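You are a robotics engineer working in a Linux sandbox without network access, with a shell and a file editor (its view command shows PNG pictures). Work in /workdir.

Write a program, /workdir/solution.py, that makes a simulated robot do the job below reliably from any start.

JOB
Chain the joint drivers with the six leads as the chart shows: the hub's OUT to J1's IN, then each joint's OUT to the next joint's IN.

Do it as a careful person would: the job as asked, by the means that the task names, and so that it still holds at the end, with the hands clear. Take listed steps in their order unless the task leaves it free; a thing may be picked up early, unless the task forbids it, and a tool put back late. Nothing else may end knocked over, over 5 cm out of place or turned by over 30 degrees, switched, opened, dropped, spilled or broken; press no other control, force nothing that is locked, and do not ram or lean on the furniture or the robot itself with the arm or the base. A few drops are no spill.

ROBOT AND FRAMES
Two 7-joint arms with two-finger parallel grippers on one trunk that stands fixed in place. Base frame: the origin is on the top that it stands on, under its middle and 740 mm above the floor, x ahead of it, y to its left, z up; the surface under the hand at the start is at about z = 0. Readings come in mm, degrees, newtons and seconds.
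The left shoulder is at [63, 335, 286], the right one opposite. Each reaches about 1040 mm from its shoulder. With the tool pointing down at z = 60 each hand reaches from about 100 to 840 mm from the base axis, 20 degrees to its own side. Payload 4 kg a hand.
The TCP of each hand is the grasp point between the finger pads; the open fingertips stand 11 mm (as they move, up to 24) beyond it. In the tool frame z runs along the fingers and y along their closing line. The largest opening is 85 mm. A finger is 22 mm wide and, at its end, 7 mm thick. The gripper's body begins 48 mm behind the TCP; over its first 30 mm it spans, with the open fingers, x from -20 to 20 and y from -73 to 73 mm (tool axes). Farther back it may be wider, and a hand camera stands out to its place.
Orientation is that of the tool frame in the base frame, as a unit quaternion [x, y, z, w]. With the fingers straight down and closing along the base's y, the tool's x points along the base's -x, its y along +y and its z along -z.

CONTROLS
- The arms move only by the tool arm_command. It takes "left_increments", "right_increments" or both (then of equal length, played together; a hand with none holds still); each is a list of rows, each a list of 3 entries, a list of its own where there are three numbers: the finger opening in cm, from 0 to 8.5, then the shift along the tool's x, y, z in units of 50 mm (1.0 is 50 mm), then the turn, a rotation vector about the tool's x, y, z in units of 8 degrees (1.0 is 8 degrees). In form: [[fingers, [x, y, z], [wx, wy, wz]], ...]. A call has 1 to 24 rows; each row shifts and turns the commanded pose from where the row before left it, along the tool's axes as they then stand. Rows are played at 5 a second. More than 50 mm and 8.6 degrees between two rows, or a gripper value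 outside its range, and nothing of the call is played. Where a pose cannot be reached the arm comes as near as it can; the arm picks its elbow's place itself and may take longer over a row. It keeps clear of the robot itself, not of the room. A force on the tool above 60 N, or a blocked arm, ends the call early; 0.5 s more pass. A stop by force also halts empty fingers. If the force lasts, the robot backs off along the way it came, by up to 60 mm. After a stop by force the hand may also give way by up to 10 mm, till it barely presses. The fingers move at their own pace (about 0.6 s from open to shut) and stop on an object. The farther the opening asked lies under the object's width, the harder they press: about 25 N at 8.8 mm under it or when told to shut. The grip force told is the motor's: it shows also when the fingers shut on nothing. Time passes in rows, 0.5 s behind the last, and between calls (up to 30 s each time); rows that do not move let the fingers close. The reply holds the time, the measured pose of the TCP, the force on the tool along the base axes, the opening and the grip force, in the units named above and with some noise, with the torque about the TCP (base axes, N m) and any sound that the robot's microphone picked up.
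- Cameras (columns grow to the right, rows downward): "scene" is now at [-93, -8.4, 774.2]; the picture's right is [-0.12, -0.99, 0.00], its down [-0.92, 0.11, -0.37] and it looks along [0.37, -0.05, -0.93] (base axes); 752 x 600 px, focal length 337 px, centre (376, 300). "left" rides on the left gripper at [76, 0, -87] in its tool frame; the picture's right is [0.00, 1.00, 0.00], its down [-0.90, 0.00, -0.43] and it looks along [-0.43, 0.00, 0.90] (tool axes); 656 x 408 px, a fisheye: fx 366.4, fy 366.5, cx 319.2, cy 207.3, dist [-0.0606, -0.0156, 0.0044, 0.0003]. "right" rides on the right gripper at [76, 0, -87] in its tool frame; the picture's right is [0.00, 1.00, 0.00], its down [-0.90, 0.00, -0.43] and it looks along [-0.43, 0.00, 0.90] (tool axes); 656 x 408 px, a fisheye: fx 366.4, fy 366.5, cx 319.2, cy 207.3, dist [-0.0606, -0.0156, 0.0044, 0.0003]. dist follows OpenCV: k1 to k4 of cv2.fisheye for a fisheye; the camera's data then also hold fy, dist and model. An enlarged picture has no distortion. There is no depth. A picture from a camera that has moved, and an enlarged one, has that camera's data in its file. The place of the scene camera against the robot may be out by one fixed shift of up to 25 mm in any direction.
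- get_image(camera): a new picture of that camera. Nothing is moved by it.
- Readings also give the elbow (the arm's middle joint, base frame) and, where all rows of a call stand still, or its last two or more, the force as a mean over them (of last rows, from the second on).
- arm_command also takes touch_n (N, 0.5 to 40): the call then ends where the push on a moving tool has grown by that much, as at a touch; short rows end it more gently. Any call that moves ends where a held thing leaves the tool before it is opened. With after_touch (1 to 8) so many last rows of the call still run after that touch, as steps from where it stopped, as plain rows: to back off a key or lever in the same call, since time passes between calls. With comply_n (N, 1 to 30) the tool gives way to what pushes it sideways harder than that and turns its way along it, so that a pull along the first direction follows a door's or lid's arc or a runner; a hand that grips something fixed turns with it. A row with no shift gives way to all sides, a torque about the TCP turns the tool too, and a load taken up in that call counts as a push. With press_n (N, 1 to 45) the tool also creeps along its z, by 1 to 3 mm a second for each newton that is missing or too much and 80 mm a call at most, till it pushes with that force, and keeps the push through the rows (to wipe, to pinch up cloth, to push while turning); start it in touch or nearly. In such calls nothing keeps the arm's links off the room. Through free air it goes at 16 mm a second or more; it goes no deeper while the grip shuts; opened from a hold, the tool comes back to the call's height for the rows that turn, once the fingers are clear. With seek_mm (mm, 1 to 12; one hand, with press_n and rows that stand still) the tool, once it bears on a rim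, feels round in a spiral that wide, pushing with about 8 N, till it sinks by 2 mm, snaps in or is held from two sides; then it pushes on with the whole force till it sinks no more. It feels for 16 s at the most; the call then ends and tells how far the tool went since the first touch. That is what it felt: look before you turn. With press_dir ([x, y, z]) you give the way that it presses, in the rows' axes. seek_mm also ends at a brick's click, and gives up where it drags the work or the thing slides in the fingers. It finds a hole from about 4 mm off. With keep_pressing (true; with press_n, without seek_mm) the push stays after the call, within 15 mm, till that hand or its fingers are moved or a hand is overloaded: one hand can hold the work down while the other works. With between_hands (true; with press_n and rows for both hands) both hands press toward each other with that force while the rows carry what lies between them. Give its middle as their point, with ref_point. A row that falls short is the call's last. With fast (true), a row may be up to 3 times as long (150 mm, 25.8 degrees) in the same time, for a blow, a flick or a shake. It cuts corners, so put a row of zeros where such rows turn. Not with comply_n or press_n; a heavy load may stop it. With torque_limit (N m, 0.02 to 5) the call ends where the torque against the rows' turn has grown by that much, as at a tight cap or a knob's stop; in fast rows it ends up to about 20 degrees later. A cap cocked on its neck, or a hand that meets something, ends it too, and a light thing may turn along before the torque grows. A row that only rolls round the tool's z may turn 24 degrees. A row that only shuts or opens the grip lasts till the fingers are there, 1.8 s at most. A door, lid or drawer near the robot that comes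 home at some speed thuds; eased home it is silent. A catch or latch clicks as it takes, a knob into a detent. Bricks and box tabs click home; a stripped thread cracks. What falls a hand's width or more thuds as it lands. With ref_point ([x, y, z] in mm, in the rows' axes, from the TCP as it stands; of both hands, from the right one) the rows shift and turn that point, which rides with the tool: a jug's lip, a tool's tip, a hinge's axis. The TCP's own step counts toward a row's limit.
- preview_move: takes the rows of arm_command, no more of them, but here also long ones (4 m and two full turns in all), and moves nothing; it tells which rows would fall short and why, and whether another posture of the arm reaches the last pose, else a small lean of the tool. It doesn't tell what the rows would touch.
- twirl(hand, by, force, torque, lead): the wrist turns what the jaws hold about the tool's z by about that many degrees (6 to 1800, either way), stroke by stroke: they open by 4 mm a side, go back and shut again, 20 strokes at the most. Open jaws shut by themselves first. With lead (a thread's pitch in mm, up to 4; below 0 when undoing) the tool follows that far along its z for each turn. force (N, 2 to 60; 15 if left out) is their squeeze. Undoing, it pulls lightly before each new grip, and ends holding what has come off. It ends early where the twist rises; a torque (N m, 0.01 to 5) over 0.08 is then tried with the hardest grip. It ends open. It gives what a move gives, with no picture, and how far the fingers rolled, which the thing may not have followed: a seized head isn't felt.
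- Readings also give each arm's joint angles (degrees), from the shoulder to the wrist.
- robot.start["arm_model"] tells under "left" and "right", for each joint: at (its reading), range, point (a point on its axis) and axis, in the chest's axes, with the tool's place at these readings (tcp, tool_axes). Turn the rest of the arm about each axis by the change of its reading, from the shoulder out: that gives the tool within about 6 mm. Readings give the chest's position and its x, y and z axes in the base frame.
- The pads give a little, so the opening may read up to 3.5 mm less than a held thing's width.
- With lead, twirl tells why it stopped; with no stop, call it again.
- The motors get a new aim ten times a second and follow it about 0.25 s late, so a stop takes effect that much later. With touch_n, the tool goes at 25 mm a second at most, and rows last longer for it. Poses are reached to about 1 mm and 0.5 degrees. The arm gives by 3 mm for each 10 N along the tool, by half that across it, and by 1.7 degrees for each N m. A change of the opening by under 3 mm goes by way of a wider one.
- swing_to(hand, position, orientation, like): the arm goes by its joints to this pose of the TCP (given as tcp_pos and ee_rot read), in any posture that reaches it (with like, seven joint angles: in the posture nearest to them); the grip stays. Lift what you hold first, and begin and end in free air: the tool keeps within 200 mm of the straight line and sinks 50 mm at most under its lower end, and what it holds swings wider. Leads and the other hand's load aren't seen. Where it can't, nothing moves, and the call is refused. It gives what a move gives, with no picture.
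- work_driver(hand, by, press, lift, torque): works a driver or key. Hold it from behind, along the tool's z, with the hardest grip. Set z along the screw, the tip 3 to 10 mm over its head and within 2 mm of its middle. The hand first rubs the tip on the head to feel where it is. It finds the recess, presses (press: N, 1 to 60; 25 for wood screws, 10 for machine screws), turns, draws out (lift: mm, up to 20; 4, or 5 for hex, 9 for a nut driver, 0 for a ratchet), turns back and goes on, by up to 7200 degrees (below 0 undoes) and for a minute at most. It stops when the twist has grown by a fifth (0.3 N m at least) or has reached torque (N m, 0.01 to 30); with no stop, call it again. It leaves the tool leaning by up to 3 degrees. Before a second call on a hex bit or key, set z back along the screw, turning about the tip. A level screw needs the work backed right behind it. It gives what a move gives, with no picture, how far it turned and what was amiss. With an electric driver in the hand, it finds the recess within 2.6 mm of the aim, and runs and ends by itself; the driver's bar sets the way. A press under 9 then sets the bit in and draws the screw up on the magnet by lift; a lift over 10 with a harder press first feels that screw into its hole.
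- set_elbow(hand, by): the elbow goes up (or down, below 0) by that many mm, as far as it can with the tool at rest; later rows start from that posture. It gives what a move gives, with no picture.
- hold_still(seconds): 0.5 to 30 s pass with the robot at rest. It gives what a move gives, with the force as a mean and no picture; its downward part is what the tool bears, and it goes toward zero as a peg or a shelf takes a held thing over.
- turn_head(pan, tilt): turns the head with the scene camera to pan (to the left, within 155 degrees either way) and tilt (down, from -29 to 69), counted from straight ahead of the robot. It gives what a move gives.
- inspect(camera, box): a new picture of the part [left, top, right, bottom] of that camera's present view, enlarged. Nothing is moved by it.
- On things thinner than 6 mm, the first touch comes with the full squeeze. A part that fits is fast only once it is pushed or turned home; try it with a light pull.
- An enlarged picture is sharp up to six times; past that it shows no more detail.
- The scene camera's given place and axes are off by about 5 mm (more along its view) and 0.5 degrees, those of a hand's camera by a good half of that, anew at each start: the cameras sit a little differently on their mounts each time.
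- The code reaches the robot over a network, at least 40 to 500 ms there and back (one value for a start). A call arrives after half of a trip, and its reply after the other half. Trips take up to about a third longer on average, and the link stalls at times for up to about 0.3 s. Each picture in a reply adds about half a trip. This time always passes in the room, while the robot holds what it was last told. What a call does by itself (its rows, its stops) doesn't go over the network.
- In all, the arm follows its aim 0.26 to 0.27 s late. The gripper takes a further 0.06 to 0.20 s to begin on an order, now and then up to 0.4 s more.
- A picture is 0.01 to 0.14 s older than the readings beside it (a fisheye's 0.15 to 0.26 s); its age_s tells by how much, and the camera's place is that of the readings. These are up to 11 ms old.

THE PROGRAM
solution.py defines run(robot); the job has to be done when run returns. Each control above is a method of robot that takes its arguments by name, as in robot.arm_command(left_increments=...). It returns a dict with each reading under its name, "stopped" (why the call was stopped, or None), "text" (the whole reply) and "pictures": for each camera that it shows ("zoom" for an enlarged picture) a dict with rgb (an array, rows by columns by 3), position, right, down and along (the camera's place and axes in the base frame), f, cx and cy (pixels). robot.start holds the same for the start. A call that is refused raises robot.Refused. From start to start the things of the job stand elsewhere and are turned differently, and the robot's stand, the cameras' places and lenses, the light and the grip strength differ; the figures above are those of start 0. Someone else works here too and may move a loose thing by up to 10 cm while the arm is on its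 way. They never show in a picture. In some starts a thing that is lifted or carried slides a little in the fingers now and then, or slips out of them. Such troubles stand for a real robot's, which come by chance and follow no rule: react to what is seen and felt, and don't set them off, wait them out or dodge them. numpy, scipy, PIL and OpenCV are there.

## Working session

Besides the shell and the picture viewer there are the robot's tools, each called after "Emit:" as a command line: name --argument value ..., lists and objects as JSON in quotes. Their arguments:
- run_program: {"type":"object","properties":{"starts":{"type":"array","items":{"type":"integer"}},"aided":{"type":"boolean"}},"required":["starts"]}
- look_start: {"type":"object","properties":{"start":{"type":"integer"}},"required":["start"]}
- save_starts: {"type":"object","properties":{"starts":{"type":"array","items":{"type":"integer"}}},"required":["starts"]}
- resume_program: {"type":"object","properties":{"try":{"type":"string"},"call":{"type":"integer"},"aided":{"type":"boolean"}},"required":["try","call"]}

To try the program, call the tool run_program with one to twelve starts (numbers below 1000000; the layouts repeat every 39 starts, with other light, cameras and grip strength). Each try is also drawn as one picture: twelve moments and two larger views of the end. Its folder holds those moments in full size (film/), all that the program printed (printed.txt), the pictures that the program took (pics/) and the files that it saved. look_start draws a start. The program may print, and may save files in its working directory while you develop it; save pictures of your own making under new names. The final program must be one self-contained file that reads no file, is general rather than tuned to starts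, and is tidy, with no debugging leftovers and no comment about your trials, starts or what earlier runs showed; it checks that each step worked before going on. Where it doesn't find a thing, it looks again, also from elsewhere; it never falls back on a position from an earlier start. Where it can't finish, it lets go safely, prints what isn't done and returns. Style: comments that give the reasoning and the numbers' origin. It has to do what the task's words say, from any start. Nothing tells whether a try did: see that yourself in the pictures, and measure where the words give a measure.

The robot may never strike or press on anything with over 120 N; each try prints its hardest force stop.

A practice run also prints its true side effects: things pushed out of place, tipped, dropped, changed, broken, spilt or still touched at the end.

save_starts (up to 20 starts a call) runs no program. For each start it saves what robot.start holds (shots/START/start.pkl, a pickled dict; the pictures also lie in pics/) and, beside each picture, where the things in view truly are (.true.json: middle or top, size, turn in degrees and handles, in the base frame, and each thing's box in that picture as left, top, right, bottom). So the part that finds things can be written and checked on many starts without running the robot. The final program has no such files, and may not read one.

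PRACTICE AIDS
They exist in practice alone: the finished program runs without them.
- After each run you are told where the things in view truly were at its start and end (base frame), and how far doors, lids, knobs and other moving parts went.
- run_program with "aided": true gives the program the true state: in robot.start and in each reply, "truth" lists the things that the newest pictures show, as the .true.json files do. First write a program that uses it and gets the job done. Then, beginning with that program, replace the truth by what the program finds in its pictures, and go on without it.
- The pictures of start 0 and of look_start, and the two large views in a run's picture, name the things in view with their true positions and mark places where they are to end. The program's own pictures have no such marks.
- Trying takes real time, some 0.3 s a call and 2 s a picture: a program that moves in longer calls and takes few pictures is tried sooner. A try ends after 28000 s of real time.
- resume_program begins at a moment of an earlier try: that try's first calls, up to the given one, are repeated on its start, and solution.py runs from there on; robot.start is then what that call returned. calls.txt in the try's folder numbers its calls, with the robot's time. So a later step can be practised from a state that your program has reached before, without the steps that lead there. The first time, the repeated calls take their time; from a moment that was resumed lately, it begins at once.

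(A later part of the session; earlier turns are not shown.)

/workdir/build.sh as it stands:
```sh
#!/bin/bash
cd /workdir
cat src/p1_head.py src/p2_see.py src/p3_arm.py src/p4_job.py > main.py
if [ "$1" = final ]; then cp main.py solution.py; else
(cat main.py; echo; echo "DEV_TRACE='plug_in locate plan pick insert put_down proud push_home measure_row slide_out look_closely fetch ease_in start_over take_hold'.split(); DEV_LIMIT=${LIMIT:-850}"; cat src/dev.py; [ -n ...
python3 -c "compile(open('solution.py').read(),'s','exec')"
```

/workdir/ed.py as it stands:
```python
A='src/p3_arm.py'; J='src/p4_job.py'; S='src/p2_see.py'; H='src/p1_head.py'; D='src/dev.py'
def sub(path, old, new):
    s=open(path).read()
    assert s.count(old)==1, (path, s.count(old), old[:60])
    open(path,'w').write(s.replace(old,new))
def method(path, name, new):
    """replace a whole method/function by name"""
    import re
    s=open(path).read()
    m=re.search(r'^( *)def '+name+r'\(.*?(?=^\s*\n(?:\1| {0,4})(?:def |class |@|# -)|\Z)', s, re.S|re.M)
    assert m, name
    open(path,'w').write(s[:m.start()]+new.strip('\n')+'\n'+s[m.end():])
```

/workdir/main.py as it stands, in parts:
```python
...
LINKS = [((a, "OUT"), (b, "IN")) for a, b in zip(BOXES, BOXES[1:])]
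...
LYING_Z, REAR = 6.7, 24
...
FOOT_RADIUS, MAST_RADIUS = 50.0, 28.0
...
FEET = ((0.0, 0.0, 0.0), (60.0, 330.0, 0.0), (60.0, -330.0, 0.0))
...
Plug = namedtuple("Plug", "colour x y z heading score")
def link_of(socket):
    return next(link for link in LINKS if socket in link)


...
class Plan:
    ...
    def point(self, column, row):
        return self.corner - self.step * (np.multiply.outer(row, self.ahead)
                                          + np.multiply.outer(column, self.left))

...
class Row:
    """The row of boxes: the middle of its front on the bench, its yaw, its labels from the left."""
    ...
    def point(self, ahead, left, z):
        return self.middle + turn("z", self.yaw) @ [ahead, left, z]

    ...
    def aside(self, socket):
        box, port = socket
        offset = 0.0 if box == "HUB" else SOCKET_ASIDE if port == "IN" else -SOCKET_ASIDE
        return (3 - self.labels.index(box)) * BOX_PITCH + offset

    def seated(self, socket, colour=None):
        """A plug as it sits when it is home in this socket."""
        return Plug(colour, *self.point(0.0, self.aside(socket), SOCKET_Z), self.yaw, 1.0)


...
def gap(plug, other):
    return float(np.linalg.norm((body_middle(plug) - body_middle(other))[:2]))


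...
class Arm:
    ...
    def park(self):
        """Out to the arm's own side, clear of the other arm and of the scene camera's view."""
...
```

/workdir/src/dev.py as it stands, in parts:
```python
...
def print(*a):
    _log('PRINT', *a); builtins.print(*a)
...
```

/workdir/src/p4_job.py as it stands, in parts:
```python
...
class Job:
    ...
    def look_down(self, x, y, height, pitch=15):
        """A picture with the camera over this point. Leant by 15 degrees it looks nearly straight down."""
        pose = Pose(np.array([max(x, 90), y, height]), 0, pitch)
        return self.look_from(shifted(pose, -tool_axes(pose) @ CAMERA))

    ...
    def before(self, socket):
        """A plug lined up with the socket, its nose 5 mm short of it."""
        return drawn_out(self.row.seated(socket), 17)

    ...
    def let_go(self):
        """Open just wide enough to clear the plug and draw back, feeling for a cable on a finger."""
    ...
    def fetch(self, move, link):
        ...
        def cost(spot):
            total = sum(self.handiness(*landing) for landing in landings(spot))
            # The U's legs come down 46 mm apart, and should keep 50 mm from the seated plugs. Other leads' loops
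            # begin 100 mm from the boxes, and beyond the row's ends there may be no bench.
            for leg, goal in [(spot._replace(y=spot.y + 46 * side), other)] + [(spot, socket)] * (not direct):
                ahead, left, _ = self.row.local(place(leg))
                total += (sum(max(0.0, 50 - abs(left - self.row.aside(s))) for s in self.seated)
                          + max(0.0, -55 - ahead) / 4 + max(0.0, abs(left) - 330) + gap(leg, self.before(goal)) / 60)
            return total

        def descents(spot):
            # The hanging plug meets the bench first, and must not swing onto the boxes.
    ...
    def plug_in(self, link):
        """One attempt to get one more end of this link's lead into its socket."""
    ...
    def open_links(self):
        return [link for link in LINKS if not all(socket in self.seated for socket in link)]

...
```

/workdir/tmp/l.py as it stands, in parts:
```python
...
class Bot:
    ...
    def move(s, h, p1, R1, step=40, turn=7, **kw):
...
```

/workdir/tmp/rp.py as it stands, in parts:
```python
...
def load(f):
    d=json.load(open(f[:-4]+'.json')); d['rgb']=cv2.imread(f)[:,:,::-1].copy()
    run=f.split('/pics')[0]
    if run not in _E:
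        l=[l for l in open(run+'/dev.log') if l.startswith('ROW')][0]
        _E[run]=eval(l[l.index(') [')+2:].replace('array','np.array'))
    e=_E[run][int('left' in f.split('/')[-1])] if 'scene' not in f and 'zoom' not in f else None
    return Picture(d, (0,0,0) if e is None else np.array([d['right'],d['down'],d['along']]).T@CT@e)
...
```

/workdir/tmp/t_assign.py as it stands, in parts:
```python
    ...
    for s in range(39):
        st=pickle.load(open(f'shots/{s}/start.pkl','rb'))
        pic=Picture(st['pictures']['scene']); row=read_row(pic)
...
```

View /workdir/tmp/m.png

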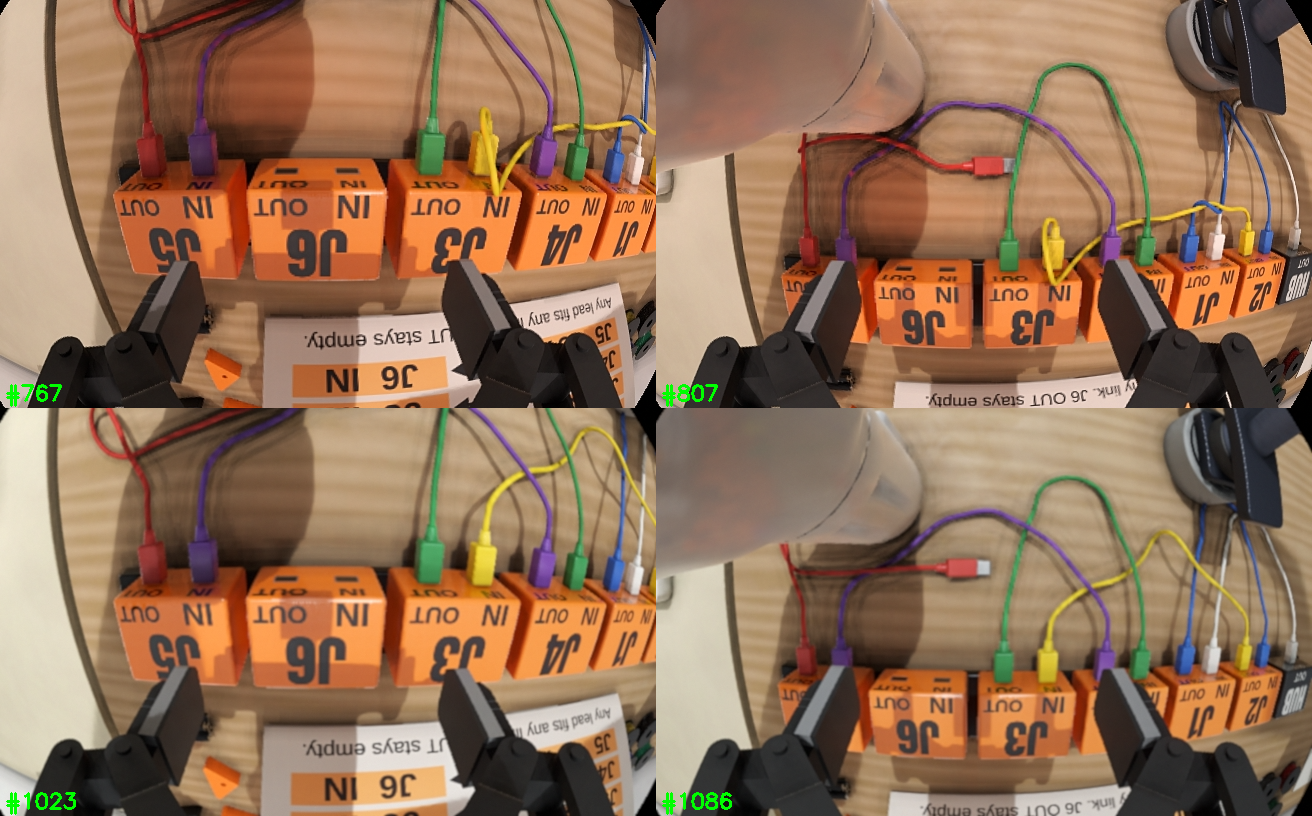

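```bash
cd /workdir && for r in 030_start99 030_start60 030_start138 033_start255 033_start333 033_start372 033_start411 033_start425 033_start400; do echo == $r; grep -E "^[<>] fetch .*red" runs/$r/dev.log | cut -c1-130; done; awk '/^> fetch .*red/{p=1} p{print} /^< insert/{if(p)exit}' runs/033_start372/dev.log | cut -c1-150 | grep -v "preview" ; grep -n "^> plug_in" runs/033_start372/dev.log | tail -4; sed -n 1036,1046p runs/033_start372/dev.log | cut -c1-150
```

```text
== 030_start99
> fetch M(3.9 right red(160.3,181.6,7,h11.0,s0.87) ('J5', 'OUT') G(24, 22, False, True) True) [[J5 OUT] [J6 IN]] 
< fetch M(3.9 right red(199.6,-302.0,72,h-0.0,s1.00) ('J5', 'OUT') G(24, 22, False, True) True)
== 030_start60
> fetch M(3.9 right red(160.4,178.7,7,h9.0,s0.90) ('J5', 'OUT') G(24, 22, False, True) True) [[J5 OUT] [J6 IN]] 
< fetch M(3.9 right red(199.1,-302.1,72,h-0.0,s1.00) ('J5', 'OUT') G(24, 22, False, True) True)
== 030_start138
> fetch M(3.9 right red(161.7,178.7,7,h12.5,s0.89) ('J5', 'OUT') G(24, 22, False, True) True) [[J5 OUT] [J6 IN]] 
< fetch M(3.9 right red(200.1,-302.9,72,h0.0,s1.00) ('J5', 'OUT') G(24, 22, False, True) True)
> fetch M(0.0 right red(200.1,-386.9,40,h0.0,s1.00) ('J5', 'OUT') G(24, 22, False, False) True) [[J5 OUT] [J6 IN]] 
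< fetch M(0.0 right red(200.1,-302.9,72,h0.0,s1.00) ('J5', 'OUT') G(24, 22, False, False) True)
== 033_start255
> fetch M(3.9 right red(161.9,179.0,7,h11.0,s0.91) ('J5', 'OUT') G(24, 22, False, True) True) [[J5 OUT] [J6 IN]] 
< fetch M(3.9 right red(198.8,-302.4,72,h-0.1,s1.00) ('J5', 'OUT') G(24, 22, False, True) True)
== 033_start333
> fetch M(3.9 right red(161.1,180.0,7,h10.2,s0.88) ('J5', 'OUT') G(24, 22, False, True) True) [[J5 OUT] [J6 IN]] 
< fetch M(3.9 right red(200.0,-302.2,72,h-0.0,s1.00) ('J5', 'OUT') G(24, 22, False, True) True)
> fetch M(0.0 right red(200.0,-386.2,40,h-0.0,s1.00) ('J5', 'OUT') G(24, 22, False, False) True) [[J5 OUT] [J6 IN]] 
< fetch M(0.0 right red(200.0,-302.2,72,h-0.0,s1.00) ('J5', 'OUT') G(24, 22, False, False) True)
> fetch M(0.0 right red(200.0,-386.2,40,h-0.0,s1.00) ('J5', 'OUT') G(24, 22, False, False) True) [[J5 OUT] [J6 IN]] 
< fetch M(0.0 right red(200.0,-302.2,72,h-0.0,s1.00) ('J5', 'OUT') G(24, 22, False, False) True)
> fetch M(0.0 right red(200.0,-386.2,40,h-0.0,s1.00) ('J5', 'OUT') G(24, 22, False, False) True) [[J5 OUT] [J6 IN]] 
< fetch M(0.0 right red(200.0,-302.2,72,h-0.0,s1.00) ('J5', 'OUT') G(24, 22, False, False) True)
== 033_start372
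> fetch M(3.9 right red(160.0,195.8,7,h37.0,s0.85) ('J5', 'OUT') G(24, 22, False, True) True) [[J5 OUT] [J6 IN]] 
< fetch M(3.9 right red(199.5,-302.2,72,h0.0,s1.00) ('J5', 'OUT') G(24, 22, False, True) True)
== 033_start411
> fetch M(3.9 right red(160.6,181.9,7,h11.0,s0.86) ('J5', 'OUT') G(24, 22, False, True) True) [[J5 OUT] [J6 IN]] 
< fetch M(3.9 right red(199.8,-302.3,72,h-0.0,s1.00) ('J5', 'OUT') G(24, 22, False, True) True)
== 033_start425
> fetch M(10.5 right red(141.4,163.3,7,h-3.0,s0.85) ('J5', 'OUT') G(14, 10, False, False) False) [[J5 OUT] [J6 IN]] 
== 033_start400
> fetch M(11.5 right red(126.2,201.7,7,h0.0,s0.92) ('J5', 'OUT') G(20, -10, False, False) False) [[J5 OUT] [J6 IN]] 
> fetch M(9.7 right red(178.6,218.5,7,h-5.2,s0.88) ('J5', 'OUT') G(24, 0, False, True) False) [[J5 OUT] [J6 IN]] 
> fetch M(4.5 left red(155.6,-195.2,7,h20.0,s0.91) ('J5', 'OUT') G(14, 0, True, False)+2.4 True) [[J5 OUT] [J6 IN]] 
< fetch M(4.5 left red(197.7,-221.1,72,h0.1,s1.00) ('J5', 'OUT') G(14, 0, True, False)+2.4 True)
> fetch M(0.0 left red(197.7,-337.1,40,h0.1,s1.00) ('J5', 'OUT') G(14, 0, True, False) True) [[J5 OUT] [J6 IN]] 
< fetch M(0.0 left red(197.7,-221.1,72,h0.1,s1.00) ('J5', 'OUT') G(14, 0, True, False) True)
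> fetch M(0.0 left red(197.7,-337.1,40,h0.1,s1.00) ('J5', 'OUT') G(14, 0, True, False) True) [[J5 OUT] [J6 IN]] 
< fetch M(0.0 left red(197.7,-221.1,72,h0.1,s1.00) ('J5', 'OUT') G(14, 0, True, False) True)
> fetch M(3.9 right red(160.0,195.8,7,h37.0,s0.85) ('J5', 'OUT') G(24, 22, False, True) True) [[J5 OUT] [J6 IN]] 
   #736 t1170 arm_c r {'touch_n': 7} [153.3 184.  146. ] F [ 0.3  0.1 -0.3] w 14.8 q [ 65  50 -14  64  -4  82 137]  
   #737 t1176 arm_c r {'touch_n': 7} [166.1 179.  265. ] F [ 0.2  0.4 -0.5] w 14.8 q [ 63  42 -12  58  -9  94 126]  
   #738 t1181 arm_c r {'touch_n': 7} [179.3 173.4 381.4] F [ 0.2 -0.5 -0.7] w 14.8 q [ 61  38 -12  43 -13 108 112]  
   #739 t1184 arm_c r {'touch_n': 7} [184.3 171.7 435. ] F [-0.2  0.3  0.4] w 14.8 q [ 61  39 -12  32 -15 117 103]  
   #740 t1190 arm_c r  [ 157.3 -112.   436.8] F [-1.1 -0.3  0.3] w 14.8 q [ 38  -1  -7  88 -16 108 132]  
   #741 t1194 arm_c r  [ 139.4 -301.7  436.6] F [ 0.3 -0.5  0. ] w 14.8 q [ 32 -17  15 100  -3 117 160]  
   #742 t1195 arm_c r  [ 139.4 -301.6  436.7] F [ 0.6 -0.2 -0.8] w 14.8 q [ 32 -17  15 100  -3 117 160]  
   #743 t1196 arm_c r  [ 141.3 -302.   435.4] F [ 0.9 -0.3  0.3] w 14.8 q [ 32 -17  16 100  -2 117 161]  
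   #744 t1199 arm_c r  [ 141.2 -302.1  435.5] F [ 0.2 -0.1 -0.2] w 14.8 q [ 32 -17  16 100  -2 117 161]  
   #745 t1204 arm_c r  [ 168.5 -299.9  163.8] F [0.6 0.5 0.6] w 14.8 q [ 10   6   3 138  -4  58 176]  
   #746 t1207 arm_c r  [ 184.6 -301.5   96.7] F [ 0.5 -0.1 -0.5] w 14.8 q [  1  20  -6 142  -1  40 174]  
< fetch M(3.9 right red(199.5,-302.2,72,h0.0,s1.00) ('J5', 'OUT') G(24, 22, False, True) True)
   #747 t1209 arm_c r  [ 184.8 -384.3   96.7] F [-0.5 -1.1  0. ] w 14.8 q [-29  22 -19 140  16  42 176]  
   #748 t1210 arm_c r  [ 184.9 -384.3   96.7] F [-0.4 -0.6 -0.4] w 14.8 q [-29  22 -19 140  15  42 176]  
   #749 t1211 arm_c r  [ 184.6 -386.5   96.7] F [-0.4  0.1 -0.7] w 14.8 q [-30  22 -21 140  17  42 174]  
   #750 t1213 arm_c r {'touch_n': 7} [ 185.3 -387.5   65. ] F [ 0.3  0.5 -0.1] w 14.8 q [-36  31 -30 142  30  38 159]  
> insert G(24, 22, False, True) [J5 OUT] 
   #751 t1214 arm_c r  [ 185.3 -387.6   65.2] F [ 0.6  0.4 -0.1] w 14.8 q [-36  31 -30 142  30  38 159]  
   #752 t1218 arm_c r {'press_n': 22} [ 201.7 -386.1   66.1] F [-21.4   2.7   2.7] w 14.8 q [-35  33 -31 137  28  42 160]  heard: snap
   #753 t1220 arm_c r {'press_n': 1.5} [ 200.7 -386.4   65.3] F [-1.4  3.7  0. ] w 14.8 q [-36  32 -31 139  29  40 159]  
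< insert True
1044:> plug_in [[J5 OUT] [J6 IN]] 
1085:> plug_in [[J5 OUT] [J6 IN]] 
1152:> plug_in [[J5 OUT] [J6 IN]] 
1200:> plug_in [[J5 OUT] [J6 IN]] 
   #687 t1094 arm_c l  [ 219.7 -263.5  154.8] F [-0.4  0.5  0. ] w 85.3 q [ 62  52 -31  59  25  75  77]  
   #688 t1095 arm_c l  [ 221.  -256.5  158. ] F [ 0.1  0.6 -0.1] w 85.3 q [ 60  52 -34  60  27  75  90]  
   #689 t1096 arm_c l  [ 220.9 -256.4  157.5] F [0.4 0.9 0.2] w 85.3 q [ 60  52 -34  60  27  75  90]  
   #690 t1097 arm_c l  [ 218.8 -257.   157.5] F [-0.1 -0.8 -0.5] w 85.3 q [ 61  52 -34  60  27  75  89]  
   #691 get_image {'camera': 'left'}
> proud _ [J5 IN] purple 
< proud 1.0
< plug_in None
> plug_in [[J5 OUT] [J6 IN]] 
> locate red 
   #692 t1099 arm_c l  [ 218.4 -257.   199.2] F [ 0.1 -0.8  0. ] w 85.3 q [ 61  50 -34  56  26  80  91]  
```

```bash
cd /workdir && sed -n 1078,1090p runs/033_start372/dev.log | cut -c1-150; sed -n 716,721p runs/033_start372/calls.txt; python3 - <<'EOF'
import pickle,numpy as np
st=pickle.load(open('/workdir/shots/0/start.pkl','rb'))
m={h:{'point':np.array(st['arm_model'][h]['point']).tolist(),'tcp':np.array(st['arm_model'][h]['tcp']).tolist()} for h in ('left','right')}
open('/workdir/tmp/x_res_head.py','w').write(f'''
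_MODEL={m!r}
def _resume(robot, row, errs, seated, leads, loose, hand):
    robot.start = dict(robot.start); robot.start['arm_model'] = _MODEL; robot.start.setdefault('chest position', [0,0,285.8])
    job = Job(robot); job.row = Row(row[:2], row[2], "HUB J2 J1 J4 J3 J6 J5".split())
    for a, e in zip(job.arms, errs): a.camera_error = np.array(e); a.opening = a.width
    job.arm = job.arms[hand == 'left']
    for link, c in zip(LINKS, leads): job.leads[link] = c
    for s in [s for l in LINKS for s in l][:seated]: job.seated[s] = job.leads[link_of(s)]
    job.loose.update(loose)
    return job
''')
EOF
cat > tmp/x_res1.py <<'EOF'
_take = Job.take_to_socket
def _shot(job, tag):
    z = job.robot.inspect(camera='scene', box=[380, 230, 560, 380])['pictures']['zoom']['rgb']
    cv2.imwrite(f'shot_{tag}.png', np.asarray(z)[:, :, ::-1])
def _run(robot):
    job = _resume(robot, (216.4, -110.2, 0.02), ([2.3, -0.5, -2.1], [-1.2, -2.3, 0.6]), 10,
                  'white blue yellow green purple red'.split(), {'red': [Plug('red', 160, 195, LYING_Z, 37, 1)]}, 'right')
    for k in range(5):
        if not job.open_links(): break
        job.plug_in(LINKS[5])
        _shot(job, k)
    job.look_down(120, -280, 260, 15)
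    job.let_go(); job.arm.park()
EOF
cat > tmp/e9.py <<'EOF'
from ed import *
sub(J, '''                total += (sum(max(0.0, 50 - abs(left - self.row.aside(s))) for s in self.seated)
                          + max(0.0, -55 - ahead) / 4 + max(0.0, abs(left) - 330) + gap(leg, self.before(goal)) / 60)
            return total
''', '''                total += (sum(max(0.0, 50 - abs(left - self.row.aside(s))) for s in self.seated)
                          + max(0.0, -55 - ahead) / 4 + max(0.0, abs(left) - 330) + gap(leg, self.before(goal)) / 60)
            # Right before a foot of the robot the cable has no room to lie back, so it curls up.
            return total + sum(2 * max(0.0, FOOT_RADIUS + 20 - abs(spot.y - y)) for x, y, _ in FEET if spot.x - x < 160)
''')
EOF
PYTHONPATH=. python3 tmp/e9.py; cat tmp/x_res_head.py tmp/x_res1.py > tmp/x.py; LIMIT=99999 ./build.sh tmp/x.py
```

```text
   #714 t1138 arm_c r {'touch_n': 7} [118.5 165.2  26.8] F [0.1 0.  1.2] w 3.2 q [ 78  46  -9  96  10  39 125]  
   #715 t1139 arm_c r  [118.5 165.2  26.7] F [ 0.   0.  -0.4] w 3.2 q [ 78  46  -9  96  10  39 125]  
   #716 t1140 arm_c r {'touch_n': 7} [117.  163.6  27.8] F [-0.7  0.7  0.1] w 3.2 q [ 78  46  -9  95  10  40 125]  
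< slide_out M(14.8 right red(162.9,194.2,7,h32.5,s0.88) ('J5', 'OUT') G(55, 0, False, True) False)
   #717 t1141 arm_c r  [117.  163.6  27.7] F [ 0.7 -0.1 -0.5] w 22.1 q [ 78  46  -9  95  10  40 125]  
   #718 t1145 arm_c r {'touch_n': 5} [116.5 164.3  87.9] F [-0.3  0.1 -0.1] w 22.1 q [ 77  40  -9  93   8  48 126]  
< plug_in None
> plug_in [[J5 OUT] [J6 IN]] 
> locate red 
   #719 t1146 arm_c r  [116.6 164.6 110.5] F [-0.6  0.  -0.3] w 22.1 q [ 77  38 -10  92   8  51 127]  
   #720 preview r every row is in reach
   #721 t1148 arm_c r  [162.5 195.  216.8] F [1.1 0.3 0.9] w 85.1 q [ 67  38  -7  71 -10  76 110]  
   #722 get_image {'camera': 'right'}
716 1139.7 s arm_command
717 1141.4 s arm_command
718 1144.9 s arm_command
719 1146.0 s arm_command
720 1146.2 s preview_move
721 1148.3 s arm_command
```

Emit:
resume_program --try "033_start372" --call 718

```text
start 372: the program ran to its end; ended at 1303 s after 119 calls; force stops 2, the hardest at 65 N; side effects: none; picture: runs/034_start372/film.png
truly, at the start (base frame, mm): red lead middle [62.0, 138.0, 3.0]; red plug middle [132.0, 221.0, 7.0], turned -54.0 degrees; red plug middle [162.0, 179.0, 7.0], turned -54.0 degrees; white lead middle [-18.0, 47.0, 3.0]; white plug middle [88.0, 65.0, 7.0], turned -95.0 degrees; white plug middle [84.0, 13.0, 7.0], turned -95.0 degrees; blue lead middle [34.0, -111.0, 4.0]; blue plug middle [106.0, -31.0, 7.0], turned -53.0 degrees; blue plug middle [136.0, -73.0, 7.0], turned -58.0 degrees; yellow lead middle [66.0, -163.0, 4.0]; yellow plug middle [173.0, -137.0, 7.0], turned -86.0 degrees; yellow plug middle [168.0, -186.0, 7.0], turned -91.0 degrees; green lead middle [60.0, -249.0, 3.0]; green plug middle [168.0, -234.0, 7.0], turned -93.0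 degrees; green plug middle [161.0, -284.0, 7.0], turned -98.0 degrees; purple lead middle [60.0, -397.0, 3.0]
truly, at the end (base frame, mm): red lead middle [107.0, -326.0, 20.0]; red plug middle [207.0, -264.0, 40.0], turned -90.0 degrees; red plug middle [207.0, -386.0, 40.0], turned -90.0 degrees; white lead middle [109.0, 71.0, 20.0]; white plug middle [207.0, 148.0, 40.0], turned -90.0 degrees; white plug middle [206.0, -7.0, 39.0], turned -88.0 degrees; blue lead middle [105.0, 6.0, 13.0]; blue plug middle [207.0, 80.0, 40.0], turned -90.0 degrees; blue plug middle [194.0, -99.0, 7.0], turned -116.0 degrees; yellow lead middle [80.0, -50.0, 5.0]; yellow plug middle [164.0, -109.0, 7.0], turned 64.0 degrees; yellow plug middle [141.0, -132.0, 8.0], turned 30.0 degrees; green lead middle [59.0, -247.0, 3.0]; green plug middle [166.0, -239.0, 7.0], turned -99.0 degrees; green plug middle [162.0, -281.0, 7.0], turned -97.0 degrees; purple lead middle [60.0, -397.0, 3.0]
seated 12 pops 0 t 1302 fetch:1 insert:2 plug_in:3 slide_out:1 tried 3
```

```bash
cd /workdir && ls -t runs | head -2
```

```text
034_start372
033_start333
```

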